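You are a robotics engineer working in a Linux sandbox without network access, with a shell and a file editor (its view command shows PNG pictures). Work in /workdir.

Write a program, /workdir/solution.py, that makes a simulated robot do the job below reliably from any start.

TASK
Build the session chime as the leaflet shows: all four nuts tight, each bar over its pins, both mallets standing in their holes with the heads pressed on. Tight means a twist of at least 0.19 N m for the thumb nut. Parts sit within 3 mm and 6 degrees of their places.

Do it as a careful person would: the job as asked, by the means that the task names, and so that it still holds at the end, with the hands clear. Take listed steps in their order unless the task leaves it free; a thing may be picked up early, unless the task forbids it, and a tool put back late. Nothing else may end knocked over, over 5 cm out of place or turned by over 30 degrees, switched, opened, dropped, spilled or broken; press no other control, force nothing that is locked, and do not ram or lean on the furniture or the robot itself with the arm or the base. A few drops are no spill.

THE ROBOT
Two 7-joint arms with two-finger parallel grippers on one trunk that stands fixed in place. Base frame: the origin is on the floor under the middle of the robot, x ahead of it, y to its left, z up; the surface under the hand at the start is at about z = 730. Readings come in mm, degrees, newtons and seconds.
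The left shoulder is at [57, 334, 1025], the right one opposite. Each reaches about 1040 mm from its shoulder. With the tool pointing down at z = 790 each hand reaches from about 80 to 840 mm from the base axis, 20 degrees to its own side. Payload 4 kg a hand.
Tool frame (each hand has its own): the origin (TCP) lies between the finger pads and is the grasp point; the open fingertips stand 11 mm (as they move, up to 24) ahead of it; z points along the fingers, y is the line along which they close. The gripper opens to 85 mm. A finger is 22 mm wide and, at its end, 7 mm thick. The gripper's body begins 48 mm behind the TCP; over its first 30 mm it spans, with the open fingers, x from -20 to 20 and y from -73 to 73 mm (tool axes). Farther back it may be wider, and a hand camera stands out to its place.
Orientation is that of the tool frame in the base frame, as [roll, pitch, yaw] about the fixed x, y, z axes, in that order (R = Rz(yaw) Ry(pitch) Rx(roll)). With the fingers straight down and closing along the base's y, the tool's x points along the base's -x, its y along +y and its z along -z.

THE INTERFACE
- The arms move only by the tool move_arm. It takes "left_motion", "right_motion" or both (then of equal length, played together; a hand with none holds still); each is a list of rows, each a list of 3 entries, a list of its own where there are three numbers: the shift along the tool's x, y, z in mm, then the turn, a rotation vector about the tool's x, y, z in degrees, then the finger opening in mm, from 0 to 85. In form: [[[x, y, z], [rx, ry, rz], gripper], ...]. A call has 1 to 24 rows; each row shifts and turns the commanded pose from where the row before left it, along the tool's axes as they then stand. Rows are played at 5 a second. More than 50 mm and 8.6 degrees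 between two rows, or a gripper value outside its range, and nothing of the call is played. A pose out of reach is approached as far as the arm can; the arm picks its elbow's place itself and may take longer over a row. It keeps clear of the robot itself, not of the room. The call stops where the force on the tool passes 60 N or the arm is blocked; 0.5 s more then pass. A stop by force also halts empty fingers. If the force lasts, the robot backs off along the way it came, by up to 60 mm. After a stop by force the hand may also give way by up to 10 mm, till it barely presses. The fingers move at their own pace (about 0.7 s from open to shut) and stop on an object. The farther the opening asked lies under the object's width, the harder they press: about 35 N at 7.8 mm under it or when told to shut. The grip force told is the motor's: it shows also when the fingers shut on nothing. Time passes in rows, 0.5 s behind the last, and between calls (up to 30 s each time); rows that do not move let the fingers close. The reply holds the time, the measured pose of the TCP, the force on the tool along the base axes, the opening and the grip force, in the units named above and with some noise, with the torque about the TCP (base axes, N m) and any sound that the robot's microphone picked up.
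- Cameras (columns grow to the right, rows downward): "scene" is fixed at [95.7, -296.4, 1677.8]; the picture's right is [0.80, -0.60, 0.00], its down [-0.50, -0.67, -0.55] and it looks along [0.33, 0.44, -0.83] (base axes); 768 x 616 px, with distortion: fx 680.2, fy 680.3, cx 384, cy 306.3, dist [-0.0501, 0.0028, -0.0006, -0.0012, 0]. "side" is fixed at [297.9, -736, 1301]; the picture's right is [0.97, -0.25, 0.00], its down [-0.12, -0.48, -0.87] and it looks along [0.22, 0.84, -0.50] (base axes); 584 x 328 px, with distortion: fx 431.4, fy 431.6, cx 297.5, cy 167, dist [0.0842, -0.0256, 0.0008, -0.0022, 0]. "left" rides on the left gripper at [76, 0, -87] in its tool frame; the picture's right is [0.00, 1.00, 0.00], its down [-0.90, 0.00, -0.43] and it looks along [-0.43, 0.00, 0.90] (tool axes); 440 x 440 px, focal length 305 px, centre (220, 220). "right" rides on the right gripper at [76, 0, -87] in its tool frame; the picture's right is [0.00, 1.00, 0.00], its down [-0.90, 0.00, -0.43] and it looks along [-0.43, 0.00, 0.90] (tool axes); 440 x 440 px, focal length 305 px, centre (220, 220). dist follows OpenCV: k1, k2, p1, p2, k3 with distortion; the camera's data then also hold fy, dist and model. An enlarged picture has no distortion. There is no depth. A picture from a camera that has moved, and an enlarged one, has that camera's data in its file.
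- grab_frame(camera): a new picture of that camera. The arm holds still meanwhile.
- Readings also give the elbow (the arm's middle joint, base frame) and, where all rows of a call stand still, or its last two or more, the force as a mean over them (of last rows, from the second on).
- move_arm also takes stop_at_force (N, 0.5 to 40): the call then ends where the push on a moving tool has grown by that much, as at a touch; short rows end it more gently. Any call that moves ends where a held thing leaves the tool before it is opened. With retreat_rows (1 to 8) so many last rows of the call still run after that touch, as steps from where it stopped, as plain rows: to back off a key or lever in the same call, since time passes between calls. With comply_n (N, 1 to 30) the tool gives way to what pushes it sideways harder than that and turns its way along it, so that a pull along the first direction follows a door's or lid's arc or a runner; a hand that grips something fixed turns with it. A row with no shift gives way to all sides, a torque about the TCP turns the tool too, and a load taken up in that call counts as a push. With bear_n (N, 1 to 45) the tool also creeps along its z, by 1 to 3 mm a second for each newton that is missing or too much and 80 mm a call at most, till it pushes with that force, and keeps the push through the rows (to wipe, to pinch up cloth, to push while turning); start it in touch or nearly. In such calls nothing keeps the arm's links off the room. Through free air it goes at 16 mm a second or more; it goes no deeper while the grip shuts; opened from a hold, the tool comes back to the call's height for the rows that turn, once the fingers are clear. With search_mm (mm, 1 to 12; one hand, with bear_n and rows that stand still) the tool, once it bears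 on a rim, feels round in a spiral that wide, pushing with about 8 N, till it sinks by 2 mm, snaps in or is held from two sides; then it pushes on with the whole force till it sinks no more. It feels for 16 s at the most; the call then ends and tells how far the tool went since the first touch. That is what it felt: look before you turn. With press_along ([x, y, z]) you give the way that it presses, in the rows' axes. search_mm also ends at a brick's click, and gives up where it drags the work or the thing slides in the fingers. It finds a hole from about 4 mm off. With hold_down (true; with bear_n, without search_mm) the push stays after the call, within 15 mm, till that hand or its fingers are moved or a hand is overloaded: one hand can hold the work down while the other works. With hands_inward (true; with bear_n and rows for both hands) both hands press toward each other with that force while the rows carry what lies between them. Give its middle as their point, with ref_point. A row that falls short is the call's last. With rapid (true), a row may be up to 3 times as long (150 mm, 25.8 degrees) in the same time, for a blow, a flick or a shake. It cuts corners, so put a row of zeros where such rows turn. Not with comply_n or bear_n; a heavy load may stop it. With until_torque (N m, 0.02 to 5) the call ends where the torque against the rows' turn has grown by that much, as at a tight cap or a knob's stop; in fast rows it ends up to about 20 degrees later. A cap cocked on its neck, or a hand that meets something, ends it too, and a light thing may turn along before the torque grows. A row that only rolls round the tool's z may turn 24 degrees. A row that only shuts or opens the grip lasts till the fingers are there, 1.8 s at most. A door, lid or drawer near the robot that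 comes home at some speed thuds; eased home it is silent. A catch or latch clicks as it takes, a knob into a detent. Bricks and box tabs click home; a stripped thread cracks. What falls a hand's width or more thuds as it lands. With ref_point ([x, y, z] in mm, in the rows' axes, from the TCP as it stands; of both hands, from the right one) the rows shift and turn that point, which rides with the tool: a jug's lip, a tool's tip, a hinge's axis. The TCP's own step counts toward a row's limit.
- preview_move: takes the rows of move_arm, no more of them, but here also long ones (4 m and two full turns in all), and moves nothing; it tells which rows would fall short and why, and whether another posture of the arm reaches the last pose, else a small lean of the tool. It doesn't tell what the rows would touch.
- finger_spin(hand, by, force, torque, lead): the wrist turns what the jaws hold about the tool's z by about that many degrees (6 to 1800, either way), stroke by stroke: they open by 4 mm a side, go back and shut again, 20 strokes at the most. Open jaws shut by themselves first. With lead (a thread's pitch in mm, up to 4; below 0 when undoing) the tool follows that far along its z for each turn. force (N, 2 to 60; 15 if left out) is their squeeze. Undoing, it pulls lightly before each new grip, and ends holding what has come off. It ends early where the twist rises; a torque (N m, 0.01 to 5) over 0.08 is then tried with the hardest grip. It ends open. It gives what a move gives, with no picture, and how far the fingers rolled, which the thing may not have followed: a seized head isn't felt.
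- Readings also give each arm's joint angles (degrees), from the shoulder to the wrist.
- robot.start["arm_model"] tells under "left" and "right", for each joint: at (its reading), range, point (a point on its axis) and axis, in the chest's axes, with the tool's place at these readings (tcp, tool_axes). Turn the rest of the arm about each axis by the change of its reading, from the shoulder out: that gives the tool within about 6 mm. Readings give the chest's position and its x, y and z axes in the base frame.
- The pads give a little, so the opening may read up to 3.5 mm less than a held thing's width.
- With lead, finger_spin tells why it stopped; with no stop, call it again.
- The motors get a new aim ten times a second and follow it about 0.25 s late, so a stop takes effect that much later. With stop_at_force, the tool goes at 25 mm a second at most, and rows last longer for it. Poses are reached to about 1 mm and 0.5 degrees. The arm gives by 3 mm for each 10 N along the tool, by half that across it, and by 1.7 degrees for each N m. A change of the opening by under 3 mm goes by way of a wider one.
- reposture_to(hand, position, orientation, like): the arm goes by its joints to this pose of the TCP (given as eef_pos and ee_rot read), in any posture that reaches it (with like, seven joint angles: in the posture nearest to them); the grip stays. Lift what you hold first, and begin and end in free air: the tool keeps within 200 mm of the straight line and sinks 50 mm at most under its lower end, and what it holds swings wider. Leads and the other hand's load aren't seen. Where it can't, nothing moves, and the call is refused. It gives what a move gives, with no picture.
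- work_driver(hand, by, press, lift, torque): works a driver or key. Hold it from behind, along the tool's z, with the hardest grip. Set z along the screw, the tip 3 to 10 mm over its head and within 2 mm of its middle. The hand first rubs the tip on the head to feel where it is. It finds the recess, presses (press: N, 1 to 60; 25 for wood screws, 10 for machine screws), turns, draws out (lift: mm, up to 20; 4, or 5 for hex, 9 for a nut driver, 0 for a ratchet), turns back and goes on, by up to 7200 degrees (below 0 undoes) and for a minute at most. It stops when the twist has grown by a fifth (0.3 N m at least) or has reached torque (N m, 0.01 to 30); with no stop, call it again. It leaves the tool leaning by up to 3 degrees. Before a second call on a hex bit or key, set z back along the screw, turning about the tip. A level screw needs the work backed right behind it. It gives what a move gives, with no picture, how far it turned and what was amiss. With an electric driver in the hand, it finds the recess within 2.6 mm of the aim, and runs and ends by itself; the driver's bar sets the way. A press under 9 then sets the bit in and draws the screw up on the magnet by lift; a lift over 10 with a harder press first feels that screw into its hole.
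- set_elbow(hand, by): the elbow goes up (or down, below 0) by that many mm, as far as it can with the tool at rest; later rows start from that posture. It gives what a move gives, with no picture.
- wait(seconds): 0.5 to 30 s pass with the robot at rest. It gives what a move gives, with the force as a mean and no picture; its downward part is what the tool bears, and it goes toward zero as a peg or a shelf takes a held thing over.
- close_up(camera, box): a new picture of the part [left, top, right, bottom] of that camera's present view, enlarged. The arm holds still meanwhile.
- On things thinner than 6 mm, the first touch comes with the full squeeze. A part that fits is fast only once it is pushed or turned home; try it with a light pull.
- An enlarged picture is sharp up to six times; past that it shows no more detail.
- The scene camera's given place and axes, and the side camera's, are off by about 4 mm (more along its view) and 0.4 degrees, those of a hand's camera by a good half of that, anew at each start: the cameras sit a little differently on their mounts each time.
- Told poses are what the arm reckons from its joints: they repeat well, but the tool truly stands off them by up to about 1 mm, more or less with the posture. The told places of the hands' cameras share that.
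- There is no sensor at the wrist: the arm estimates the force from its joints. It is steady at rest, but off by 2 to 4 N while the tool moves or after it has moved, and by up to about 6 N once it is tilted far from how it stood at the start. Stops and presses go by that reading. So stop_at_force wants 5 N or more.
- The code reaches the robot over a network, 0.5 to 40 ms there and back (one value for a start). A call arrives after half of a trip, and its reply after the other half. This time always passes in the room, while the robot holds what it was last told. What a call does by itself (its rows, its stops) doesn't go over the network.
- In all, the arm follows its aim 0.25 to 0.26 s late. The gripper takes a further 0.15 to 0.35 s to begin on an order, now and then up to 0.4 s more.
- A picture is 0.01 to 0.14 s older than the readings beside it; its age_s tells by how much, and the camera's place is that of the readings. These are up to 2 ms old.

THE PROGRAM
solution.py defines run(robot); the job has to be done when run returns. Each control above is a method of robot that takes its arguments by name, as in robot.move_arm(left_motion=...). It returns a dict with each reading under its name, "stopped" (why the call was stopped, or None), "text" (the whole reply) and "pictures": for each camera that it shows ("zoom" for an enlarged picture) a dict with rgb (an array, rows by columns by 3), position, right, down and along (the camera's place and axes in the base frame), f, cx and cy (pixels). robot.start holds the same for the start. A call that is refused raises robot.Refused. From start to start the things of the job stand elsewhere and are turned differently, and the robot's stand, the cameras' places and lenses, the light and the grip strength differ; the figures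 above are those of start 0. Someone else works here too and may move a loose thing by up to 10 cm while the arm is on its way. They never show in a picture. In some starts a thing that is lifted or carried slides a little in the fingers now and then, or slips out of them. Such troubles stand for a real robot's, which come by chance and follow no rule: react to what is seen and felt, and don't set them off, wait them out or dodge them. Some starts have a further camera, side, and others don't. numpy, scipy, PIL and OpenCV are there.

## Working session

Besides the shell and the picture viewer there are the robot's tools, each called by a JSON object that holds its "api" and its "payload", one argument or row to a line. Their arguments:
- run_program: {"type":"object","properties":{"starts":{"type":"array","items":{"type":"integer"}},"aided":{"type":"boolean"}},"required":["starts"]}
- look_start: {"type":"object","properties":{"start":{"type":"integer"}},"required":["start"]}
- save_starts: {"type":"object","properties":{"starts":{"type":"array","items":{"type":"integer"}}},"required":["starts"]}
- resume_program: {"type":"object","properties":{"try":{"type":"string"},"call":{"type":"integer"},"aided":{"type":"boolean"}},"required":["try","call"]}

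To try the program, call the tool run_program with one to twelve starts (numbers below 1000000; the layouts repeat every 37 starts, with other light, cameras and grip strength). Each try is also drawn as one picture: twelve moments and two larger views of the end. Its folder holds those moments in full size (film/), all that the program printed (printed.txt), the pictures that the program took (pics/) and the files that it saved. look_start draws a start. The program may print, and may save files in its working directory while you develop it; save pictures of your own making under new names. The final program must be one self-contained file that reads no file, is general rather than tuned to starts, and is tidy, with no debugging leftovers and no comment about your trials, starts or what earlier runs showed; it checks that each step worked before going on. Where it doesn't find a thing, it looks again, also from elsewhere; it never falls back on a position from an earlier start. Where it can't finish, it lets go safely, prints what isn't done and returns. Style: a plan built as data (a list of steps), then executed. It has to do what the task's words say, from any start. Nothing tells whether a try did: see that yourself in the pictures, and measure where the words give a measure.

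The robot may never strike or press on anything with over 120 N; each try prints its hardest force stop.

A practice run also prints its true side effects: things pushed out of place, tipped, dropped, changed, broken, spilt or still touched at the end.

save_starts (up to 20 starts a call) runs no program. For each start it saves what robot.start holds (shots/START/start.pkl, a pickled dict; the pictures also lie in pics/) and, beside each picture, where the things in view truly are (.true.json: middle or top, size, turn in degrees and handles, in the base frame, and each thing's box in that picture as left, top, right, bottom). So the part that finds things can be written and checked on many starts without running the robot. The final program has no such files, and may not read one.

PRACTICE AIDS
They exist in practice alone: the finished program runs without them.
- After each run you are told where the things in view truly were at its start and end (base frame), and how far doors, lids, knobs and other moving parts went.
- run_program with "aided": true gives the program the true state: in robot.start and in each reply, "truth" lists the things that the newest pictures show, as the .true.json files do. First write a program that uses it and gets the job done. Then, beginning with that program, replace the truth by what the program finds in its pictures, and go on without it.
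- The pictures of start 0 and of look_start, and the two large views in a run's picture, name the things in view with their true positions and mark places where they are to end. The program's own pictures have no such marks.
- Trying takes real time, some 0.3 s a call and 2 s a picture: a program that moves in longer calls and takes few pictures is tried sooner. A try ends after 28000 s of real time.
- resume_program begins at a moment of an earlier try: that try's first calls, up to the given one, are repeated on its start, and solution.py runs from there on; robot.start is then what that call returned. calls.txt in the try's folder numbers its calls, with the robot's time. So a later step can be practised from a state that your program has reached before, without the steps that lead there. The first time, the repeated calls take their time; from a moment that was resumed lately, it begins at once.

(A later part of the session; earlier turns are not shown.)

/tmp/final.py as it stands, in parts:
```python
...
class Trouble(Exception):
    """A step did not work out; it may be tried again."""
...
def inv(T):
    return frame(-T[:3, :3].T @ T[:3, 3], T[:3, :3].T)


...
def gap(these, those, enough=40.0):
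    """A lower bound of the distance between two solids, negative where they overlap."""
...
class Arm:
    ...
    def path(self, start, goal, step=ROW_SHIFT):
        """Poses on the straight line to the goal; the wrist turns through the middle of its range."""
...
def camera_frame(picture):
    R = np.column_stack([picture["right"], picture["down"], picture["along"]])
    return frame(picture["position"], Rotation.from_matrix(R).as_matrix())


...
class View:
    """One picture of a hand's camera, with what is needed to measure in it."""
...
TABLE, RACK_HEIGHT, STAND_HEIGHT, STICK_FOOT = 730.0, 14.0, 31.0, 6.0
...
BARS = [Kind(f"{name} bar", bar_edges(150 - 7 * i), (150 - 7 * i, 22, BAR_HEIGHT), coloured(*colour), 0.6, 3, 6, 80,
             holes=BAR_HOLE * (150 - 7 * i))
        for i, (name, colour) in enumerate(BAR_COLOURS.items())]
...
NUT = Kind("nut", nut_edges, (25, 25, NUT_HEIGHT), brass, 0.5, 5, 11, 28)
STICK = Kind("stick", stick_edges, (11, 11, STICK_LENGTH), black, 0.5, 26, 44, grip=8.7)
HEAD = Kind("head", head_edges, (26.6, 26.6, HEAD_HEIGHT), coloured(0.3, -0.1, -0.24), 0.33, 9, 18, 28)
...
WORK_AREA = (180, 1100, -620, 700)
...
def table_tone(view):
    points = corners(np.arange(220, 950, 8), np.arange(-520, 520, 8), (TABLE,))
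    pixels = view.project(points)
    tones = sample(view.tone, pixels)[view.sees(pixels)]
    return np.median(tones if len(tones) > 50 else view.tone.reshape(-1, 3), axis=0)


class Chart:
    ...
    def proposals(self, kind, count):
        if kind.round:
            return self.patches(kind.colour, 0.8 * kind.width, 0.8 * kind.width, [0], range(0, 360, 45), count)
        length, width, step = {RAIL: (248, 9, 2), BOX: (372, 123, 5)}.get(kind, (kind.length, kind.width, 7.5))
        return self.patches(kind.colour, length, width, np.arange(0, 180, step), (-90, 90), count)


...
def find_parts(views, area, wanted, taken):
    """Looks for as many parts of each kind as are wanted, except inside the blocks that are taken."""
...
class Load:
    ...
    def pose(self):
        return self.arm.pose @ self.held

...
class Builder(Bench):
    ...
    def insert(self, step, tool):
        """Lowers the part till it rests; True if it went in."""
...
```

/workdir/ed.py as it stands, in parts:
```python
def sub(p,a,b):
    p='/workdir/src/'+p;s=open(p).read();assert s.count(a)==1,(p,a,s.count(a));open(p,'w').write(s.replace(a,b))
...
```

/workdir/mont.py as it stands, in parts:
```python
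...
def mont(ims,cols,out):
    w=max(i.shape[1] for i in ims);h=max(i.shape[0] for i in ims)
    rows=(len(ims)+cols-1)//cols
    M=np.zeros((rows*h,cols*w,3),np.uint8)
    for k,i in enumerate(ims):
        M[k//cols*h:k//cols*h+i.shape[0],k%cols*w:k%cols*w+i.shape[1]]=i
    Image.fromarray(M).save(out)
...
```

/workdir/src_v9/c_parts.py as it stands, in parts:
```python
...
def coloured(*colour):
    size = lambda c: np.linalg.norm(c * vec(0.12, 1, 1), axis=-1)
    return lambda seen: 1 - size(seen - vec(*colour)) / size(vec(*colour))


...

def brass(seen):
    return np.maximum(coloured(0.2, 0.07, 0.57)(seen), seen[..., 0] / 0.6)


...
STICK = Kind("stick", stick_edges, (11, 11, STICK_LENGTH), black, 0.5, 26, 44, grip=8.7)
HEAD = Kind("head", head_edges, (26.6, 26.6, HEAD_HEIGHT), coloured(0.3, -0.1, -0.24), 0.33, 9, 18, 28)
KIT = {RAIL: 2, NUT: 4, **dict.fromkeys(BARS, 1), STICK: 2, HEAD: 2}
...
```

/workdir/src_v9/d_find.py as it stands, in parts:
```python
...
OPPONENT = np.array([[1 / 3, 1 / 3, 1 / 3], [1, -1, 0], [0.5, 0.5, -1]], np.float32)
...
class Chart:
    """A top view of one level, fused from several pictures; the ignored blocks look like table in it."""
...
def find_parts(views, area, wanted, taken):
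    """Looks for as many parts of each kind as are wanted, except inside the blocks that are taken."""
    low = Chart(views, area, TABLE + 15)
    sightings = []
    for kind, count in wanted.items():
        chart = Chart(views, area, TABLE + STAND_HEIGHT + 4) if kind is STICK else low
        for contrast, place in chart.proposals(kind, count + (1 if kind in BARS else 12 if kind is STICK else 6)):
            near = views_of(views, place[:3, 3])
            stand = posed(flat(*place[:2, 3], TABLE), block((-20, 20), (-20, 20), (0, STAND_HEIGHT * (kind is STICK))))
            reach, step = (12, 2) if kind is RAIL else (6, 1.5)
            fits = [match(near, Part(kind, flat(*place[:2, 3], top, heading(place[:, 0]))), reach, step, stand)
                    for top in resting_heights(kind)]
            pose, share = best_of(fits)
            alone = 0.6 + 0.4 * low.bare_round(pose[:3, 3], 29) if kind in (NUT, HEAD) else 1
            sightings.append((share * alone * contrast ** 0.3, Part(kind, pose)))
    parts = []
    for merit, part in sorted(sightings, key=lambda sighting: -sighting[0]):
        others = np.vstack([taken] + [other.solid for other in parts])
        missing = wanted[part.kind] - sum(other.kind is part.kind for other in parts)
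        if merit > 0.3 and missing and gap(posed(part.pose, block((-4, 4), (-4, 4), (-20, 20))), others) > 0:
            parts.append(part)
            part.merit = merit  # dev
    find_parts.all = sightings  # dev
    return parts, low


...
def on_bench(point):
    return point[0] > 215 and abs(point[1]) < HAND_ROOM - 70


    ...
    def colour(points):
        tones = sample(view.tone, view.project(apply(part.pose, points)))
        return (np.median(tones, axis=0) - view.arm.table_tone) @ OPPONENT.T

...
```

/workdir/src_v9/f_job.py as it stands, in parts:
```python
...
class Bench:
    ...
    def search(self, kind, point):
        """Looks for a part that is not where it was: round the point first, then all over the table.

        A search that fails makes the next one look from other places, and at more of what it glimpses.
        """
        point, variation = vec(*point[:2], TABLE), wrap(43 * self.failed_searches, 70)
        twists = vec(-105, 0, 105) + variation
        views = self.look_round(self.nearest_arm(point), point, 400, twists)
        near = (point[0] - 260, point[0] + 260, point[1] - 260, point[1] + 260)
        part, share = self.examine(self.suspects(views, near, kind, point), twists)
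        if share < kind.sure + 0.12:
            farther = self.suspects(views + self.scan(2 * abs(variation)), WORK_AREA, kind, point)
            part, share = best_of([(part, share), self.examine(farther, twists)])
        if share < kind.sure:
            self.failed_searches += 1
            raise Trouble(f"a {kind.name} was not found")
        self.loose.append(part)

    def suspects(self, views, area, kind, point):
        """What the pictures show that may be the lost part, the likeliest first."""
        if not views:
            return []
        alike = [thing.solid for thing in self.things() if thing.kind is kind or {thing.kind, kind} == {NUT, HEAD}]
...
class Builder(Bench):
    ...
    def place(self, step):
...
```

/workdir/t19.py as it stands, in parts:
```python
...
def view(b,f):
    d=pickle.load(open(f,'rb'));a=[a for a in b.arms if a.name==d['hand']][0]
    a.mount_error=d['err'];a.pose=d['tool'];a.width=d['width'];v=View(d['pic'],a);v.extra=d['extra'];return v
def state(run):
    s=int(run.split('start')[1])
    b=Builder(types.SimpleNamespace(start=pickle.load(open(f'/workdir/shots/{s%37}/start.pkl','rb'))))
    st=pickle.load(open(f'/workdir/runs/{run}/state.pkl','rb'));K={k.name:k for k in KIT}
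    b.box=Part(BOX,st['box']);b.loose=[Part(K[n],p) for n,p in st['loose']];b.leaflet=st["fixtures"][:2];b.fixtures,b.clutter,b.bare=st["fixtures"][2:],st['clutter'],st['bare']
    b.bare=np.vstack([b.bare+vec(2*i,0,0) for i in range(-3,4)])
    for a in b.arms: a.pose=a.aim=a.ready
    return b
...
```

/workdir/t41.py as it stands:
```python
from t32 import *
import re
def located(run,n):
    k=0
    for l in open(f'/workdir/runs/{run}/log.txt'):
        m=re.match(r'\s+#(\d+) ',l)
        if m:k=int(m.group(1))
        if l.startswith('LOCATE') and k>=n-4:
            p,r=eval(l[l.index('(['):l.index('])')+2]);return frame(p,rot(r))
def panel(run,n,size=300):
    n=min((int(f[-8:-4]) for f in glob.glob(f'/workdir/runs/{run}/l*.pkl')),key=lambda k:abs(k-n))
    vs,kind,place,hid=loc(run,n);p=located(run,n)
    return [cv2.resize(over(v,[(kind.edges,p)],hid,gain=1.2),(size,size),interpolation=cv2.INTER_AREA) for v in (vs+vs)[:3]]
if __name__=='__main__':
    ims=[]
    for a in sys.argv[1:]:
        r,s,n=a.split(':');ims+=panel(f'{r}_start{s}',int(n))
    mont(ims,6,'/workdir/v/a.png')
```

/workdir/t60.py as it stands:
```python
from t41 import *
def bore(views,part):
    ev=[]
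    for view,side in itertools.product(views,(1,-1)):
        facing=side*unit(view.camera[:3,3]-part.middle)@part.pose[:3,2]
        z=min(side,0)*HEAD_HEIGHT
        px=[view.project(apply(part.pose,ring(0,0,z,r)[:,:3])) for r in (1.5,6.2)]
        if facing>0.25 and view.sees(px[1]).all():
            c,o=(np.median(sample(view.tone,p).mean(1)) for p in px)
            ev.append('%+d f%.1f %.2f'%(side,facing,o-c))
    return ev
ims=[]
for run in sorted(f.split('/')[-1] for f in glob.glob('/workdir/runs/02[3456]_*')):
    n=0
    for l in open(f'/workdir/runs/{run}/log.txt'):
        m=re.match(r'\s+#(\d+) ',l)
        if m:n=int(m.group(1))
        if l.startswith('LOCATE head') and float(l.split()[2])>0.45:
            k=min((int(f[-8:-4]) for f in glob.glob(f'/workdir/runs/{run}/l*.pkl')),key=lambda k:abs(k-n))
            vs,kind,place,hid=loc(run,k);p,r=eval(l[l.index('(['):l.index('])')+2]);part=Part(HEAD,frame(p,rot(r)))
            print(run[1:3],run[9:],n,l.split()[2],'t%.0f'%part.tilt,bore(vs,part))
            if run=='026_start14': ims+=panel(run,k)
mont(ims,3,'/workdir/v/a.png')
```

View /workdir/v/a.png

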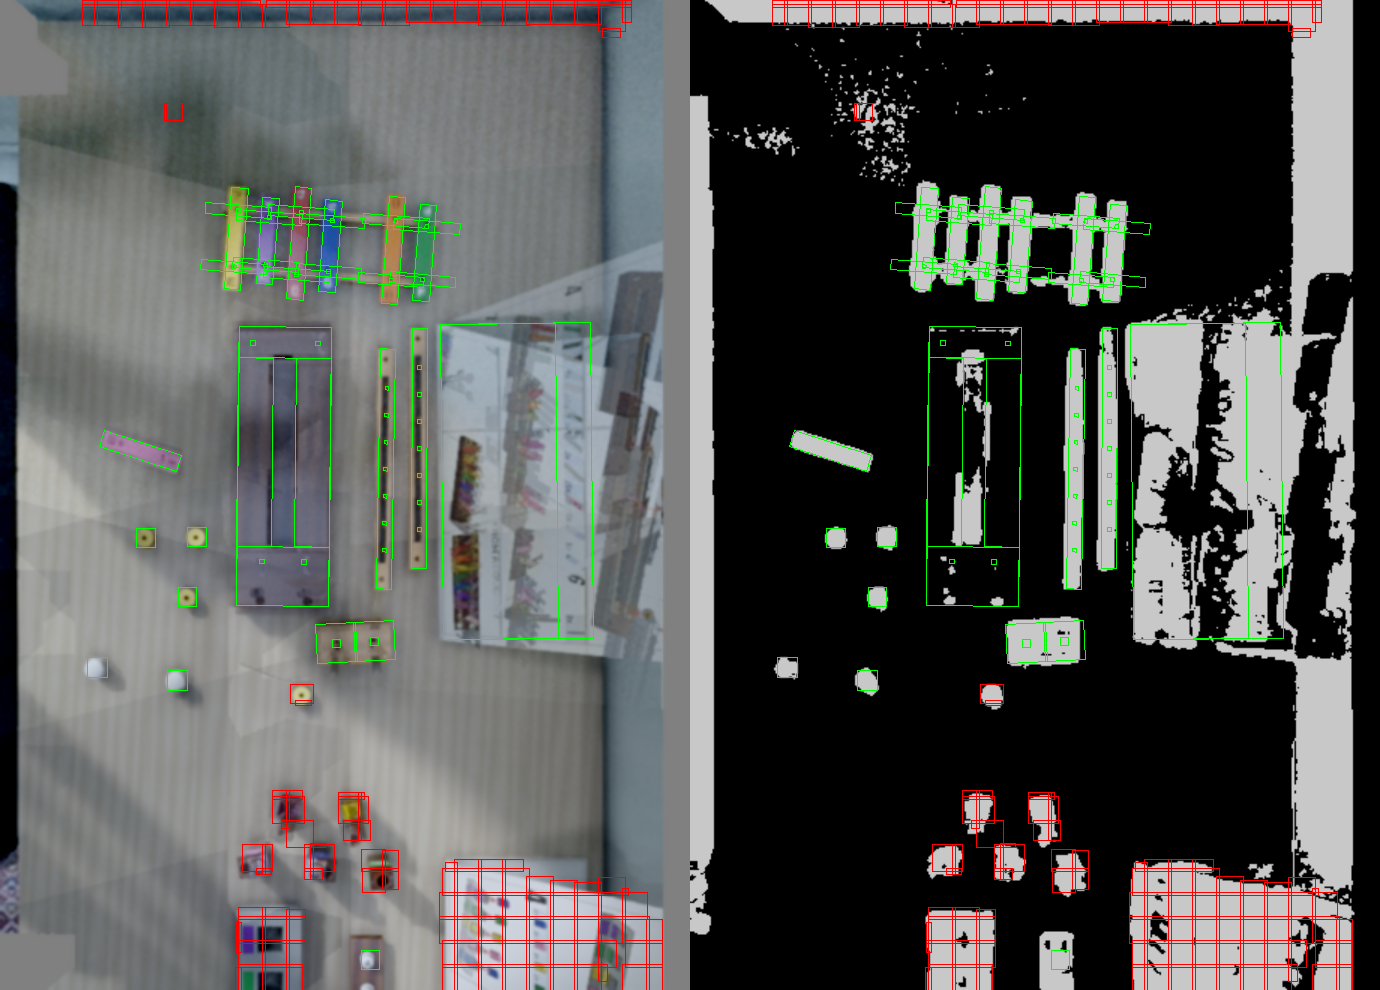

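```bash
cd /workdir && ls runs/030_start80/pics | head -8; cat > t72.py <<'E'
from t19 import *
import json
from PIL import Image
def load(run,calibrated=True):
    b=state(run)
    fs=sorted(glob.glob(f'/workdir/runs/{run}/v*.pkl'))
    vs=[view(b,f) for f in fs if 'survey' in f][:8]
    for a in b.arms:
        p=f'/workdir/runs/{run}/pics/000_{a.name}'
        if os.path.exists(p+'.png'):
            j=json.load(open(p+'.json'));j['rgb']=np.array(Image.open(p+'.png').convert('RGB'))
            a.pose=camera_frame(j)@inv(a.told_mount);a.width=85;vs.insert(0,View(j,a))
    if calibrated:
        done=set()
        for f in fs[::-1]:
            if len(done)==2: break
            d=pickle.load(open(f,'rb'))
            if d['hand'] not in done and np.abs(d['err']-np.eye(4)).max()>0:
                done.add(d['hand']);[a for a in b.arms if a.name==d['hand']][0].mount_error=d['err']
    for v in vs[:2]: v.arm.table_tone=table_tone(v)
    b.views=vs
    return b
if __name__=='__main__':
  for cal in (0,1):
    b=load(sys.argv[1],cal);print(len(b.views))
    parts,low=find_parts(b.views,WORK_AREA,{NUT:4,HEAD:2},b.box.solid)
    print([(round(c,2),*p[:2,3].round().astype(int).tolist()) for c,p in low.proposals(NUT,16)])
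    print([(p.kind.name,round(float(m),2),*p.pose[:2,3].round().astype(int).tolist()) for m,p in sorted(find_parts.all,key=lambda s:-s[0])][:12])
E
python3 t72.py 030_start80; grep -h "^stock" runs/02[5-8]_start*/log.txt runs/030_start*/log.txt | python3 -c "
import sys,ast
o=[]
for l in sys.stdin:
    v=ast.literal_eval(l[l.index('['):]);w=min(v,key=lambda e:e[-1]);o.append((w[-1],len(v),w[0],w[1],w[2]))
print(sorted(o)[:24])"
```

```text
000_left.json
000_left.png
000_right.json
000_right.png
000_scene.json
000_scene.png
000_side.json
000_side.png
10
[(0.65, 442, -18), (0.6, 668, -578), (0.56, 414, -206), (0.54, 306, -190), (0.5, 1054, 172), (0.47, 376, -18), (0.37, 190, 466), (0.3, 568, -428), (0.29, 802, -56), (0.29, 432, -98), (0.25, 668, -620), (0.25, 650, -400), (0.23, 582, -226), (0.23, 844, -152), (0.21, 738, -42), (0.19, 918, -152)]
[('nut', 0.73, 441, -17), ('nut', 0.7, 373, -18), ('head', 0.62, 309, -191), ('nut', 0.57, 429, -98), ('head', 0.52, 415, -208), ('head', 0.39, 522, -456), ('head', 0.35, 672, -576), ('nut', 0.34, 414, -208), ('nut', 0.32, 307, -191), ('nut', 0.3, 671, -583), ('head', 0.26, 200, -480), ('head', 0.25, 600, -461)]
10
[(0.65, 442, -18), (0.6, 668, -578), (0.56, 414, -206), (0.54, 306, -190), (0.5, 1054, 172), (0.47, 376, -18), (0.37, 190, 466), (0.3, 568, -428), (0.29, 802, -56), (0.29, 432, -98), (0.25, 668, -620), (0.25, 650, -400), (0.23, 582, -226), (0.23, 844, -152), (0.21, 738, -42), (0.19, 918, -152)]
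[('nut', 0.73, 441, -17), ('nut', 0.7, 373, -18), ('head', 0.62, 309, -191), ('nut', 0.57, 429, -98), ('head', 0.52, 415, -208), ('head', 0.39, 522, -456), ('head', 0.35, 672, -576), ('nut', 0.34, 414, -208), ('nut', 0.32, 307, -191), ('nut', 0.3, 671, -583), ('head', 0.26, 200, -480), ('head', 0.25, 600, -461)]
[(0.31, 17, 'head', 198, -513), (0.32, 16, 'head', 444, -175), (0.32, 17, 'nut', 673, -581), (0.32, 17, 'nut', 771, -534), (0.34, 17, 'head', 492, -382), (0.34, 17, 'stic', 191, -524), (0.36, 17, 'head', 427, -282), (0.36, 17, 'rail', 669, 41), (0.36, 17, 'rail', 688, -78), (0.37, 17, 'head', 668, -576), (0.4, 17, 'head', 429, -206), (0.4, 17, 'head', 430, -202), (0.4, 17, 'head', 477, -222), (0.4, 17, 'head', 477, -222), (0.4, 17, 'head', 635, -270), (0.4, 17, 'head', 636, -343), (0.41, 17, 'rail', 826, 110), (0.42, 17, 'head', 858, -271), (0.43, 17, 'rail', 825, 110), (0.44, 17, 'head', 198, -510), (0.44, 17, 'head', 449, -175), (0.44, 17, 'head', 459, -264), (0.44, 17, 'head', 499, -264), (0.44, 17, 'head', 499, -264)]
```

```bash
cd /workdir && python3 - <<'E'
from ed import *
sub('d_find.py','''        for contrast, place in chart.proposals(kind, count + (1 if kind in BARS else 12 if kind is STICK else 6)):
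            near''','''        for contrast, place in chart.proposals(kind, count + (1 if kind in BARS else 26 if kind.round else 6)):
            if kind.round and not on_bench(place[:3, 3]):
                continue
            near''')
sub('f_job.py','''            raise Trouble(f"a {kind.name} was not found")
        self.loose.append(part)
''','''            raise Trouble(f"a {kind.name} was not found")
        self.loose.append(part)
        if share > kind.sure + 0.12:
            # A part that was overlooked at first has counted as clutter till now.
            axes = self.clutter * np.r_[1, 1, 1, 0, 0, np.ones(10)]
            self.clutter = self.clutter[[gap(axis[None], part.solid) > 5 for axis in axes]]
''')
E
cat > t73.py <<'E'
from t72 import *
for run in sys.argv[1:]:
    b=load(run);t=time.time()
    parts,low=find_parts(b.views,WORK_AREA,{NUT:4,HEAD:2,STICK:2},b.box.solid)
    out=[]
    for kind,ch in ((NUT,low),(HEAD,low)):
        pr=[p[:2,3] for c,p in ch.proposals(kind,40)]
        mine=[p for p in parts if p.kind is kind]
        rank=max([min(range(len(pr)),key=lambda i:np.linalg.norm(pr[i]-p.pose[:2,3])) for p in mine],default=-1)
        rej=[m for m,p in find_parts.all if p.kind is kind and all(np.linalg.norm(p.pose[:2,3]-q.pose[:2,3])>20 for q in parts)]
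        out.append('%s %d min %.2f rej %.2f rank %d'%(kind.name,len(mine),min([p.merit for p in mine],default=0),max(rej,default=0),rank))
    st=[p for p in parts if p.kind is STICK];rej=[m for m,p in find_parts.all if p.kind is STICK and all(np.linalg.norm(p.pose[:2,3]-q.pose[:2,3])>20 for q in parts)]
    diff=[(p.kind.name,*p.pose[:2,3].round().astype(int).tolist()) for p in parts if not any(q.kind is p.kind and np.linalg.norm(p.pose[:2,3]-q.pose[:2,3])<8 for q in b.loose)]
    print(run,*out,'stick %d %.2f rej %.2f'%(len(st),min([p.merit for p in st],default=0),max(rej,default=0)),diff,'%.0fs'%(time.time()-t),flush=True)
E
R=$(ls runs | grep -E '^(024|025|027|028|030)_' ); A=$(echo "$R" | awk 'NR%2==0'); B=$(echo "$R" | awk 'NR%2==1'); (OMP_NUM_THREADS=1 python3 t73.py $A > /tmp/a.txt 2>&1 &  OMP_NUM_THREADS=1 python3 t73.py $B > /tmp/b.txt 2>&1; wait); sort /tmp/a.txt /tmp/b.txt
```

```text
024_start40 nut 4 min 0.73 rej 0.34 rank 4 head 2 min 0.58 rej 0.37 rank 3 stick 2 0.65 rej 0.34 [] 5s
024_start43 nut 4 min 0.60 rej 0.27 rank 4 head 2 min 0.47 rej 0.27 rank 2 stick 2 0.52 rej 0.24 [] 5s
024_start44 nut 4 min 0.73 rej 0.30 rank 4 head 2 min 0.50 rej 0.23 rank 1 stick 2 0.67 rej 0.22 [] 5s
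024_start46 nut 4 min 0.79 rej 0.35 rank 4 head 2 min 0.57 rej 0.23 rank 1 stick 2 0.62 rej 0.26 [] 5s
024_start48 nut 4 min 0.84 rej 0.35 rank 3 head 2 min 0.57 rej 0.24 rank 1 stick 2 0.69 rej 0.21 [] 5s
024_start49 nut 4 min 0.85 rej 0.34 rank 3 head 2 min 0.59 rej 0.22 rank 1 stick 2 0.68 rej 0.20 [] 5s
024_start50 nut 3 min 0.69 rej 0.28 rank 2 head 2 min 0.44 rej 0.31 rank 5 stick 2 0.62 rej 0.29 [] 4s
024_start53 nut 4 min 0.76 rej 0.36 rank 4 head 2 min 0.58 rej 0.22 rank 1 stick 2 0.67 rej 0.30 [] 5s
025_start1 nut 4 min 0.87 rej 0.35 rank 3 head 2 min 0.58 rej 0.28 rank 1 stick 2 0.67 rej 0.28 [] 5s
025_start14 nut 4 min 0.81 rej 0.38 rank 3 head 2 min 0.63 rej 0.28 rank 1 stick 2 0.74 rej 0.22 [] 5s
025_start15 nut 4 min 0.77 rej 0.33 rank 3 head 2 min 0.61 rej 0.31 rank 1 stick 2 0.75 rej 0.22 [] 4s
025_start17 nut 4 min 0.80 rej 0.31 rank 3 head 2 min 0.64 rej 0.23 rank 1 stick 2 0.66 rej 0.21 [] 5s
025_start18 nut 4 min 0.72 rej 0.30 rank 5 head 2 min 0.51 rej 0.33 rank 2 stick 2 0.67 rej 0.15 [] 5s
025_start2 nut 4 min 0.80 rej 0.33 rank 4 head 2 min 0.55 rej 0.26 rank 1 stick 2 0.67 rej 0.33 [] 5s
025_start4 nut 4 min 0.85 rej 0.37 rank 3 head 2 min 0.61 rej 0.27 rank 1 stick 2 0.74 rej 0.24 [] 5s
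025_start5 nut 4 min 0.73 rej 0.35 rank 5 head 2 min 0.58 rej 0.22 rank 1 stick 2 0.74 rej 0.25 [] 5s
027_start2 nut 4 min 0.79 rej 0.33 rank 4 head 2 min 0.56 rej 0.26 rank 1 stick 2 0.67 rej 0.28 [] 5s
027_start3 nut 4 min 0.75 rej 0.38 rank 3 head 2 min 0.58 rej 0.41 rank 4 stick 2 0.67 rej 0.35 [] 5s
027_start4 nut 4 min 0.86 rej 0.38 rank 3 head 2 min 0.61 rej 0.26 rank 1 stick 2 0.74 rej 0.24 [] 5s
027_start42 nut 4 min 0.65 rej 0.39 rank 5 head 2 min 0.54 rej 0.20 rank 3 stick 2 0.67 rej 0.17 [] 5s
027_start54 nut 4 min 0.59 rej 0.30 rank 11 head 2 min 0.68 rej 0.29 rank 1 stick 2 0.67 rej 0.26 [] 5s
027_start7 nut 4 min 0.80 rej 0.33 rank 3 head 2 min 0.57 rej 0.22 rank 1 stick 2 0.73 rej 0.22 [] 4s
027_start8 nut 4 min 0.84 rej 0.38 rank 4 head 2 min 0.66 rej 0.30 rank 1 stick 2 0.66 rej 0.33 [] 5s
027_start9 nut 4 min 0.80 rej 0.29 rank 4 head 2 min 0.57 rej 0.17 rank 2 stick 2 0.67 rej 0.23 [] 5s
028_start47 nut 4 min 0.77 rej 0.33 rank 4 head 2 min 0.54 rej 0.29 rank 2 stick 2 0.60 rej 0.21 [] 4s
028_start56 nut 4 min 0.73 rej 0.32 rank 4 head 2 min 0.57 rej 0.30 rank 2 stick 2 0.70 rej 0.29 [] 4s
028_start76 nut 4 min 0.83 rej 0.40 rank 4 head 2 min 0.53 rej 0.31 rank 1 stick 2 0.72 rej 0.37 [] 4s
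028_start77 nut 4 min 0.64 rej 0.30 rank 10 head 2 min 0.55 rej 0.32 rank 2 stick 2 0.53 rej 0.28 [('nut', 512, 143)] 4s
028_start85 nut 4 min 0.85 rej 0.32 rank 3 head 2 min 0.59 rej 0.20 rank 1 stick 2 0.76 rej 0.25 [] 5s
028_start86 nut 4 min 0.69 rej 0.28 rank 4 head 2 min 0.54 rej 0.18 rank 1 stick 2 0.74 rej 0.20 [] 5s
028_start87 nut 4 min 0.64 rej 0.29 rank 3 head 2 min 0.44 rej 0.28 rank 1 stick 2 0.63 rej 0.20 [] 4s
028_start90 nut 4 min 0.87 rej 0.33 rank 3 head 2 min 0.63 rej 0.23 rank 1 stick 2 0.70 rej 0.28 [] 5s
030_start74 nut 4 min 0.87 rej 0.37 rank 3 head 2 min 0.59 rej 0.35 rank 1 stick 2 0.67 rej 0.20 [] 4s
030_start75 nut 4 min 0.83 rej 0.38 rank 3 head 2 min 0.56 rej 0.25 rank 2 stick 2 0.66 rej 0.23 [] 6s
030_start77 nut 4 min 0.67 rej 0.30 rank 11 head 2 min 0.55 rej 0.31 rank 3 stick 2 0.52 rej 0.30 [('nut', 512, 144)] 5s
030_start80 nut 4 min 0.57 rej 0.25 rank 12 head 2 min 0.52 rej 0.39 rank 2 stick 2 0.56 rej 0.30 [('nut', 582, -228)] 5s
030_start81 nut 4 min 0.79 rej 0.38 rank 3 head 2 min 0.58 rej 0.22 rank 3 stick 2 0.64 rej 0.21 [] 5s
030_start82 nut 4 min 0.86 rej 0.35 rank 3 head 2 min 0.49 rej 0.34 rank 1 stick 2 0.76 rej 0.24 [] 5s
030_start85 nut 4 min 0.85 rej 0.32 rank 3 head 2 min 0.60 rej 0.20 rank 1 stick 2 0.75 rej 0.25 [] 5s
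030_start89 nut 4 min 0.75 rej 0.31 rank 3 head 2 min 0.54 rej 0.24 rank 1 stick 2 0.66 rej 0.21 [] 4s
```

```bash
cd /workdir && python3 - <<'E'
from ed import *
sub('d_find.py','''        if merit > 0.3 and missing and gap(''','''        clear = merit > (0.45 if part.kind in (NUT, STICK) else 0.3)
        if clear and missing and gap(''')
E
grep "^stock" runs/024_start50/log.txt | python3 -c "
import sys,ast
for l in sys.stdin: print([e for e in ast.literal_eval(l[l.index('['):]) if e[0]=='nut'])"
cat > t74.py <<'E'
from t72 import *
b=load('024_start50');low=Chart(b.views,WORK_AREA,TABLE+15)
print([(round(c,2),*p[:2,3].round().astype(int).tolist()) for c,p in low.proposals(NUT,60)])
im=np.clip((low.colour@np.linalg.inv(OPPONENT).T+0.0)*110+128,0,255).astype('u1')[::-1]
mont([cv2.resize(im,None,fx=1.4,fy=1.4)],1,'/workdir/v/a.png')
E
python3 t74.py
```

```text
[('nut', 814, -284, 745, 0.67), ('nut', 584, -230, 745, 0.64), ('nut', 642, -232, 745, 0.64)]
[('nut', 643, -234, 745, 0.86), ('nut', 585, -232, 745, 0.83), ('nut', 814, -285, 745, 0.7)]
[('nut', 643, -234, 745, 0.84), ('nut', 585, -232, 745, 0.84), ('nut', 815, -285, 745, 0.82)]
[(0.74, 644, -234), (0.66, 584, -232), (0.66, 812, -284), (0.3, 846, -116), (0.29, 680, -576), (0.28, 564, -302), (0.26, 770, -602), (0.22, 618, -596), (0.2, 624, 310), (0.2, 586, 296), (0.2, 220, -154), (0.2, 444, -174), (0.19, 990, 196), (0.18, 922, -604), (0.16, 738, -500), (0.16, 422, 236), (0.15, 662, 362), (0.15, 504, 312), (0.15, 540, 402), (0.14, 882, -212), (0.14, 968, -228), (0.14, 684, -132), (0.13, 546, 306), (0.13, 984, 26), (0.13, 230, 164), (0.13, 446, -50), (0.13, 738, 140), (0.12, 1026, -236), (0.12, 494, 412), (0.12, 222, -112), (0.12, 706, -30), (0.12, 1056, 236), (0.11, 572, -488), (0.11, 726, 78), (0.11, 442, 20),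 (0.09, 582, 426), (0.09, 432, 128), (0.09, 716, 314), (0.09, 266, 16), (0.08, 692, -472), (0.08, 594, 394), (0.08, 908, -96), (0.08, 440, 58), (0.08, 610, -616), (0.08, 720, 40), (0.07, 1050, 106), (0.07, 676, -556), (0.07, 656, -496), (0.07, 712, 6), (0.07, 844, -600), (0.07, 506, -252), (0.07, 714, 400), (0.07, 698, -66), (0.06, 1048, 42), (0.06, 712, -242), (0.06, 430, 164), (0.06, 906, -156), (0.06, 438, 92), (0.06, 790, -322), (0.06, 1040, 180)]
```

View /workdir/v/a.png

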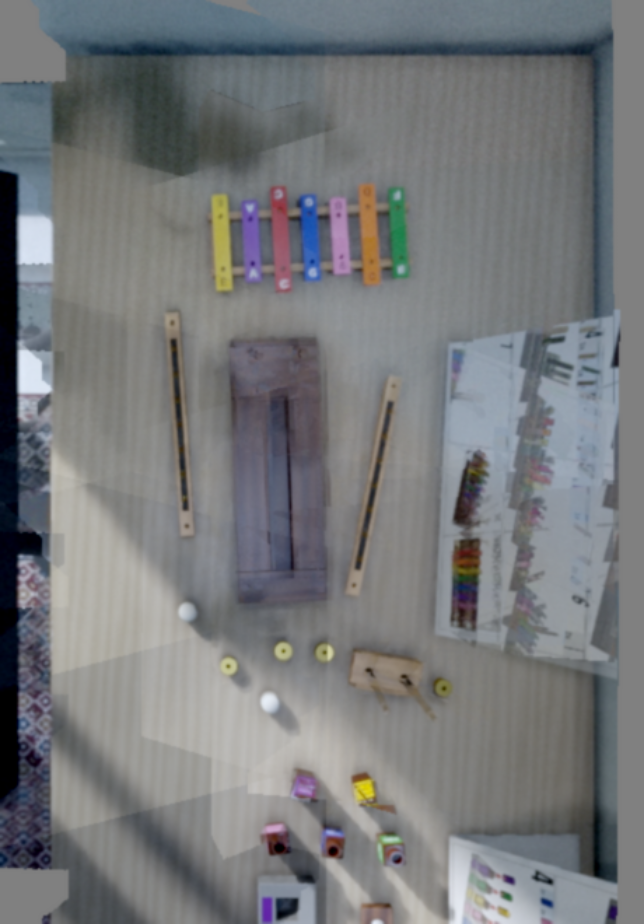

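```bash
cd /workdir && python3 - <<'E'
from ed import *
sub('c_parts.py','''def brass(seen):
    return np.maximum(coloured(0.2, 0.07, 0.57)(seen), seen[..., 0] / 0.6)
''','''def evened(seen):
    """The colours without the patches of sunlight on the table."""
    coarse = cv2.medianBlur(np.float32(seen[::8, ::8]), 5)
    return seen - cv2.resize(coarse * (coarse[..., :1] > 0), seen.shape[1::-1])


def brass(seen):
    seen = evened(seen)
    return np.maximum(coloured(0.2, 0.07, 0.57)(seen), seen[..., 0] / 0.6)


def ivory(seen):
    return coloured(0.3, -0.1, -0.24)(evened(seen))
''')
sub('c_parts.py','HEAD_HEIGHT), coloured(0.3, -0.1, -0.24), 0.33','HEAD_HEIGHT), ivory, 0.33')
E
R=$(ls runs | grep -E '^(023|024|025|027|028|030)_' ); A=$(echo "$R" | awk 'NR%2==0'); B=$(echo "$R" | awk 'NR%2==1'); (OMP_NUM_THREADS=1 python3 t73.py $A > /tmp/a.txt 2>&1 &  OMP_NUM_THREADS=1 python3 t73.py $B > /tmp/b.txt 2>&1; wait); sort /tmp/a.txt /tmp/b.txt | sed 's/ min//g;s/_start/_/'
```

```text
023_38 nut 4 0.76 rej 0.35 rank 3 head 2 0.60 rej 0.46 rank 2 stick 2 0.57 rej 0.29 [] 4s
023_39 nut 4 0.85 rej 0.38 rank 3 head 2 0.61 rej 0.40 rank 1 stick 2 0.71 rej 0.30 [] 5s
023_41 nut 4 0.72 rej 0.29 rank 3 head 2 0.62 rej 0.28 rank 1 stick 2 0.69 rej 0.24 [] 5s
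023_42 nut 4 0.76 rej 0.40 rank 3 head 2 0.49 rej 0.23 rank 7 stick 2 0.72 rej 0.26 [] 5s
023_47 nut 4 0.80 rej 0.32 rank 3 head 2 0.55 rej 0.27 rank 4 stick 2 0.61 rej 0.35 [] 4s
023_51 nut 4 0.78 rej 0.36 rank 3 head 2 0.59 rej 0.29 rank 1 stick 2 0.67 rej 0.27 [] 4s
023_52 nut 4 0.74 rej 0.26 rank 3 head 2 0.54 rej 0.25 rank 1 stick 2 0.65 rej 0.23 [] 4s
023_55 nut 4 0.82 rej 0.31 rank 3 head 2 0.63 rej 0.21 rank 1 stick 2 0.77 rej 0.21 [] 4s
024_40 nut 4 0.76 rej 0.34 rank 3 head 2 0.58 rej 0.37 rank 6 stick 2 0.65 rej 0.34 [] 4s
024_43 nut 4 0.64 rej 0.27 rank 3 head 2 0.47 rej 0.27 rank 2 stick 2 0.52 rej 0.24 [] 4s
024_44 nut 4 0.74 rej 0.30 rank 3 head 2 0.47 rej 0.26 rank 2 stick 2 0.67 rej 0.22 [] 4s
024_46 nut 4 0.82 rej 0.35 rank 3 head 2 0.58 rej 0.24 rank 2 stick 2 0.62 rej 0.26 [] 4s
024_48 nut 4 0.85 rej 0.35 rank 3 head 2 0.53 rej 0.23 rank 2 stick 2 0.69 rej 0.21 [] 4s
024_49 nut 4 0.85 rej 0.33 rank 3 head 2 0.59 rej 0.24 rank 1 stick 2 0.68 rej 0.20 [] 5s
024_50 nut 4 0.69 rej 0.26 rank 4 head 2 0.51 rej 0.31 rank 2 stick 2 0.62 rej 0.29 [('nut', 506, -253)] 4s
024_53 nut 4 0.82 rej 0.36 rank 3 head 2 0.58 rej 0.23 rank 1 stick 2 0.67 rej 0.30 [] 4s
025_1 nut 4 0.88 rej 0.35 rank 3 head 2 0.59 rej 0.28 rank 2 stick 2 0.67 rej 0.28 [] 4s
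025_14 nut 4 0.82 rej 0.38 rank 3 head 2 0.64 rej 0.28 rank 1 stick 2 0.74 rej 0.22 [] 4s
025_15 nut 4 0.79 rej 0.32 rank 3 head 2 0.62 rej 0.31 rank 1 stick 2 0.75 rej 0.22 [] 3s
025_17 nut 4 0.81 rej 0.31 rank 3 head 2 0.64 rej 0.27 rank 1 stick 2 0.66 rej 0.21 [] 4s
025_18 nut 4 0.85 rej 0.32 rank 3 head 2 0.54 rej 0.23 rank 2 stick 2 0.67 rej 0.15 [] 4s
025_2 nut 4 0.83 rej 0.33 rank 3 head 2 0.54 rej 0.29 rank 4 stick 2 0.67 rej 0.33 [] 4s
025_4 nut 4 0.90 rej 0.37 rank 3 head 2 0.61 rej 0.27 rank 1 stick 2 0.74 rej 0.24 [] 4s
025_5 nut 4 0.84 rej 0.35 rank 3 head 2 0.53 rej 0.24 rank 3 stick 2 0.74 rej 0.25 [] 4s
027_2 nut 4 0.85 rej 0.34 rank 3 head 2 0.53 rej 0.29 rank 3 stick 2 0.67 rej 0.28 [] 4s
027_3 nut 4 0.77 rej 0.38 rank 3 head 2 0.57 rej 0.41 rank 7 stick 2 0.67 rej 0.35 [] 3s
027_4 nut 4 0.90 rej 0.38 rank 3 head 2 0.62 rej 0.26 rank 1 stick 2 0.74 rej 0.24 [] 4s
027_42 nut 4 0.71 rej 0.39 rank 3 head 2 0.47 rej 0.22 rank 6 stick 2 0.67 rej 0.17 [] 4s
027_54 nut 4 0.77 rej 0.30 rank 5 head 2 0.69 rej 0.29 rank 1 stick 2 0.67 rej 0.26 [] 4s
027_7 nut 4 0.83 rej 0.31 rank 3 head 2 0.56 rej 0.25 rank 2 stick 2 0.73 rej 0.22 [] 4s
027_8 nut 4 0.85 rej 0.38 rank 4 head 2 0.66 rej 0.30 rank 1 stick 2 0.66 rej 0.33 [] 4s
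027_9 nut 4 0.80 rej 0.30 rank 3 head 2 0.57 rej 0.22 rank 2 stick 2 0.67 rej 0.23 [] 4s
028_47 nut 4 0.81 rej 0.33 rank 3 head 2 0.54 rej 0.32 rank 4 stick 2 0.60 rej 0.21 [] 3s
028_56 nut 4 0.76 rej 0.33 rank 3 head 2 0.57 rej 0.27 rank 2 stick 2 0.70 rej 0.29 [] 4s
028_76 nut 4 0.86 rej 0.40 rank 3 head 2 0.53 rej 0.31 rank 1 stick 2 0.72 rej 0.37 [] 4s
028_77 nut 4 0.71 rej 0.30 rank 4 head 2 0.56 rej 0.32 rank 3 stick 2 0.53 rej 0.28 [('nut', 512, 143)] 4s
028_85 nut 4 0.86 rej 0.32 rank 3 head 2 0.59 rej 0.22 rank 1 stick 2 0.76 rej 0.25 [] 4s
028_86 nut 4 0.71 rej 0.28 rank 4 head 2 0.54 rej 0.22 rank 1 stick 2 0.74 rej 0.20 [] 5s
028_87 nut 4 0.64 rej 0.28 rank 3 head 2 0.43 rej 0.29 rank 1 stick 2 0.63 rej 0.20 [] 4s
028_90 nut 4 0.89 rej 0.32 rank 3 head 2 0.63 rej 0.23 rank 2 stick 2 0.70 rej 0.28 [] 4s
030_74 nut 4 0.87 rej 0.37 rank 3 head 2 0.60 rej 0.35 rank 1 stick 2 0.67 rej 0.20 [] 4s
030_75 nut 4 0.83 rej 0.38 rank 3 head 2 0.56 rej 0.29 rank 3 stick 2 0.66 rej 0.23 [] 4s
030_77 nut 4 0.71 rej 0.30 rank 4 head 2 0.55 rej 0.31 rank 3 stick 2 0.52 rej 0.30 [('nut', 512, 144)] 4s
030_80 nut 4 0.74 rej 0.27 rank 5 head 2 0.55 rej 0.39 rank 1 stick 2 0.56 rej 0.30 [('nut', 582, -228)] 4s
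030_81 nut 4 0.79 rej 0.37 rank 3 head 2 0.54 rej 0.28 rank 6 stick 2 0.64 rej 0.21 [] 4s
030_82 nut 4 0.87 rej 0.35 rank 3 head 2 0.49 rej 0.35 rank 1 stick 2 0.76 rej 0.24 [] 4s
030_85 nut 4 0.86 rej 0.32 rank 3 head 2 0.60 rej 0.23 rank 1 stick 2 0.75 rej 0.25 [] 4s
030_89 nut 4 0.80 rej 0.30 rank 3 head 2 0.54 rej 0.26 rank 1 stick 2 0.66 rej 0.21 [] 4s
```

```bash
cd /workdir && cat > t74.py <<'E'
from t72 import *
for r in ('023_start42','027_start3','030_start81','024_start40','028_start47'):
    b=load(r);low=Chart(b.views,WORK_AREA,TABLE+15)
    print(r,[p.pose[:2,3].round().astype(int).tolist() for p in b.loose if p.kind is HEAD],[(round(c,2),*p[:2,3].round().astype(int).tolist()) for c,p in low.proposals(HEAD,8)])
E
python3 t74.py; grep -n "def \|^[A-Z]" t60.py | head; ls t6*.py; head -20 t62.py
```

```text
023_start42 [[503, -261], [758, -360]] [(0.48, 196, -514), (0.43, 760, -362), (0.39, 196, -454), (0.35, 774, 152), (0.27, 766, -244), (0.23, 978, 34), (0.2, 824, -200), (0.19, 502, -260)]
027_start3 [[508, 25], [693, -243]] [(0.41, 618, -528), (0.39, 772, -526), (0.38, 506, 26), (0.38, 1050, 90), (0.36, 772, -570), (0.35, 240, -396), (0.32, 772, -616), (0.32, 692, -244)]
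030_start81 [[431, -203], [522, -377]] [(0.42, 194, -514), (0.41, 522, -376), (0.37, 194, -460), (0.36, 898, -50), (0.35, 782, 116), (0.28, 898, -110), (0.25, 430, -202), (0.21, 784, -144)]
024_start40 [[692, -244], [507, 25]] [(0.4, 236, -398), (0.39, 506, 24), (0.38, 618, -528), (0.37, 772, -526), (0.36, 1048, 288), (0.36, 284, 6), (0.36, 692, -244), (0.35, 226, 66)]
028_start47 [[723, -339], [428, -281]] [(0.4, 214, -436), (0.39, 722, -340), (0.38, 842, 202), (0.36, 218, -336), (0.33, 428, -282), (0.25, 920, 26), (0.25, 220, -498), (0.25, 964, -594)]
2:def bore(views,part):
t6.py
t60.py
t61.py
t62.py
t63.py
t64.py
t65.py
t66.py
t67.py
t68.py
t69.py
from t19 import *
b=state('026_start3');fs=sorted(glob.glob('/workdir/runs/026_start3/v*_round.pkl'))
fs=[f for f in fs if 690<int(f[-14:-10])<706]
print([f[-14:-10] for f in fs]);print(show(b.leaflet[0,:3][:,None]*0+np.eye(4)[:3,:1]*0+np.eye(4)[:3]) if 0 else '',block_corners(b.leaflet).round().astype(int)[:,[0,2,3,7]].tolist())
mont([over(view(b,f),[]) for f in fs[:3]],3,'/workdir/v/a.png')
```

```bash
cd /workdir && python3 - <<'E'
from ed import *
sub('c_parts.py','''def evened(seen):
    """The colours without the patches of sunlight on the table."""
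    coarse = cv2.medianBlur(np.float32(seen[::8, ::8]), 5)
    return seen - cv2.resize(coarse * (coarse[..., :1] > 0), seen.shape[1::-1])


def brass(seen):
    seen = evened(seen)
    return np.maximum(coloured(0.2, 0.07, 0.57)(seen), seen[..., 0] / 0.6)


def ivory(seen):
    return coloured(0.3, -0.1, -0.24)(evened(seen))
''','''def brass(seen):
    """Yellow or gleaming, once the patches of sunlight on the table are taken away."""
    coarse = cv2.medianBlur(np.float32(seen[::8, ::8]), 5)
    seen = seen - cv2.resize(coarse * (coarse[..., :1] > 0), seen.shape[1::-1])
    return np.maximum(coloured(0.2, 0.07, 0.57)(seen), seen[..., 0] / 0.6)
''')
sub('c_parts.py','HEAD_HEIGHT), ivory, 0.33','HEAD_HEIGHT), coloured(0.3, -0.1, -0.24), 0.33')
E
grep SPIN runs/030_start85/log.txt | cut -c1-26 | tr '\n' ';'; echo; for s in 77 85 74 75 81 82 89; do grep -E "PLACED|BOX AGAIN" runs/030_start$s/log.txt | tail -8 | awk '{printf "%s ", ($1=="BOX")?$3:$4"/"$5}'; echo; done; grep -B8 -A3 "no free way" runs/030_start77/log.txt | cut -c1-200; grep -h "SPIN" runs/030_start{77,74,75,81,82,89,80}/log.txt | grep -v None | awk '{print $2"/"$3}' | tr '\n' ' '
```

```text
SPIN 870.0 0.27 None;SPIN 1590.0 0.27 None;SPIN 2310.0 0.27 None;SPIN 2510.0 0.27 None;SPIN 2710.0 0.255 None;SPIN 2768.0 0.227 the twis;SPIN 900.0 0.27 None;SPIN 1640.0 0.27 None;SPIN 2360.0 0.27 None;SPIN 2560.0 0.27 None;SPIN 2571.0 0.248 the twis;SPIN 880.0 0.27 None;SPIN 1600.0 0.27 None;SPIN 2320.0 0.27 None;SPIN 2520.0 0.27 None;SPIN 2720.0 0.253 None;SPIN 2889.0 0.225 the twis;SPIN 900.0 0.27 None;SPIN 1650.0 0.27 None;SPIN 2370.0 0.27 None;SPIN 2570.0 0.27 None;SPIN 2770.0 0.246 None;SPIN 2876.0 0.218 the twis;
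0.72 2/0.95 2/0.93 2/0.91 2/0.91 2/0.77 2/0.81 2/0.84 
0.78 2/0.96 2/0.96 2/0.98 2/0.93 2/0.96 2/0.93 2/0.94 
0.77 2/0.95 2/0.96 2/0.95 2/0.92 2/0.92 2/0.90 2/0.94 
0.81 2/0.97 2/0.96 2/0.95 2/0.96 2/0.93 2/0.96 2/0.95 
0.79 2/0.95 2/0.96 2/0.95 2/0.94 2/0.95 2/0.93 2/0.95 
0.80 2/0.98 2/0.98 2/0.95 2/0.94 2/0.93 2/0.96 2/0.95 
0.74 2/0.93 2/0.93 2/0.92 2/0.91 2/0.90 2/0.93 2/0.93 
  #257 l [511.5, 156.8, 756.5] yaw 97.0 tilt 40.1 F [-0.6, -1.0, 0.7] w 43.1 el [383, 402, 1285] j [-12, 52, -12, 110, -64, 34, -34] tw 28 {'stop_at_force': 7.0} 
sight 0.93 ([-0.0, -0.3, -0.1], [0.0, 0.0, 0.0])
  #259 l [511.6, 156.9, 756.6] yaw 97.0 tilt 40.1 F [-0.8, -1.0, 0.6] w 24.3 el [383, 402, 1285] j [-12, 52, -12, 110, -64, 34, -34] tw 28  
  #260 l [511.8, 157.2, 768.3] yaw 97.0 tilt 40.1 F [-0.4, -2.4, -1.0] w 24.3 el [376, 398, 1295] j [-11, 50, -11, 110, -63, 36, -35] tw 30 {'stop_at_force': 20} 
  #261 l [511.6, 157.0, 786.7] yaw 97.0 tilt 40.1 F [-1.9, -2.3, -0.9] w 24.3 el [364, 393, 1309] j [-11, 48, -10, 110, -62, 37, -38] tw 34  
held 0.95 ([0.0, -0.1, 0.1], [-0.0, 0.4, 0.0]) H [-3.1, -0.0, 17.0]
SET DOWN ([432.0, 192.0, 745.0], [0.0, -0.0, -83.0]) left 0 tool 40
  way 3 z 787 margin -69
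NOTE thumb nut 4: there is no free way for the hand
  #263 l [508.5, 182.2, 817.4] yaw 97.1 tilt 40.1 F [-0.1, -1.7, -0.4] w 24.3 el [340, 397, 1332] j [-12, 43, -8, 110, -57, 42, -42] tw 38 {'stop_at_force': 7.0} 
SET DOWN ([456.0, 216.0, 745.0], [-0.0, 0.0, -102.9]) left 0 tool 40
  way 3 z 892 margin 10
2181.0/0.27 2173.0/0.27 2163.0/0.27 2154.0/0.27 2162.0/0.27 2162.0/0.27 2162.0/0.27 2152.0/0.27 2163.0/0.27 2173.0/0.27 2181.0/0.27 2162.0/0.27 2238.0/0.27 2169.0/0.27 2192.0/0.27 2171.0/0.27 2163.0/0.27 2173.0/0.27 2170.0/0.27 2172.0/0.27 2171.0/0.27 2152.0/0.27 2183.0/0.27 2171.0/0.27 2142.0/0.27 2183.0/0.27 2171.0/0.27 
```

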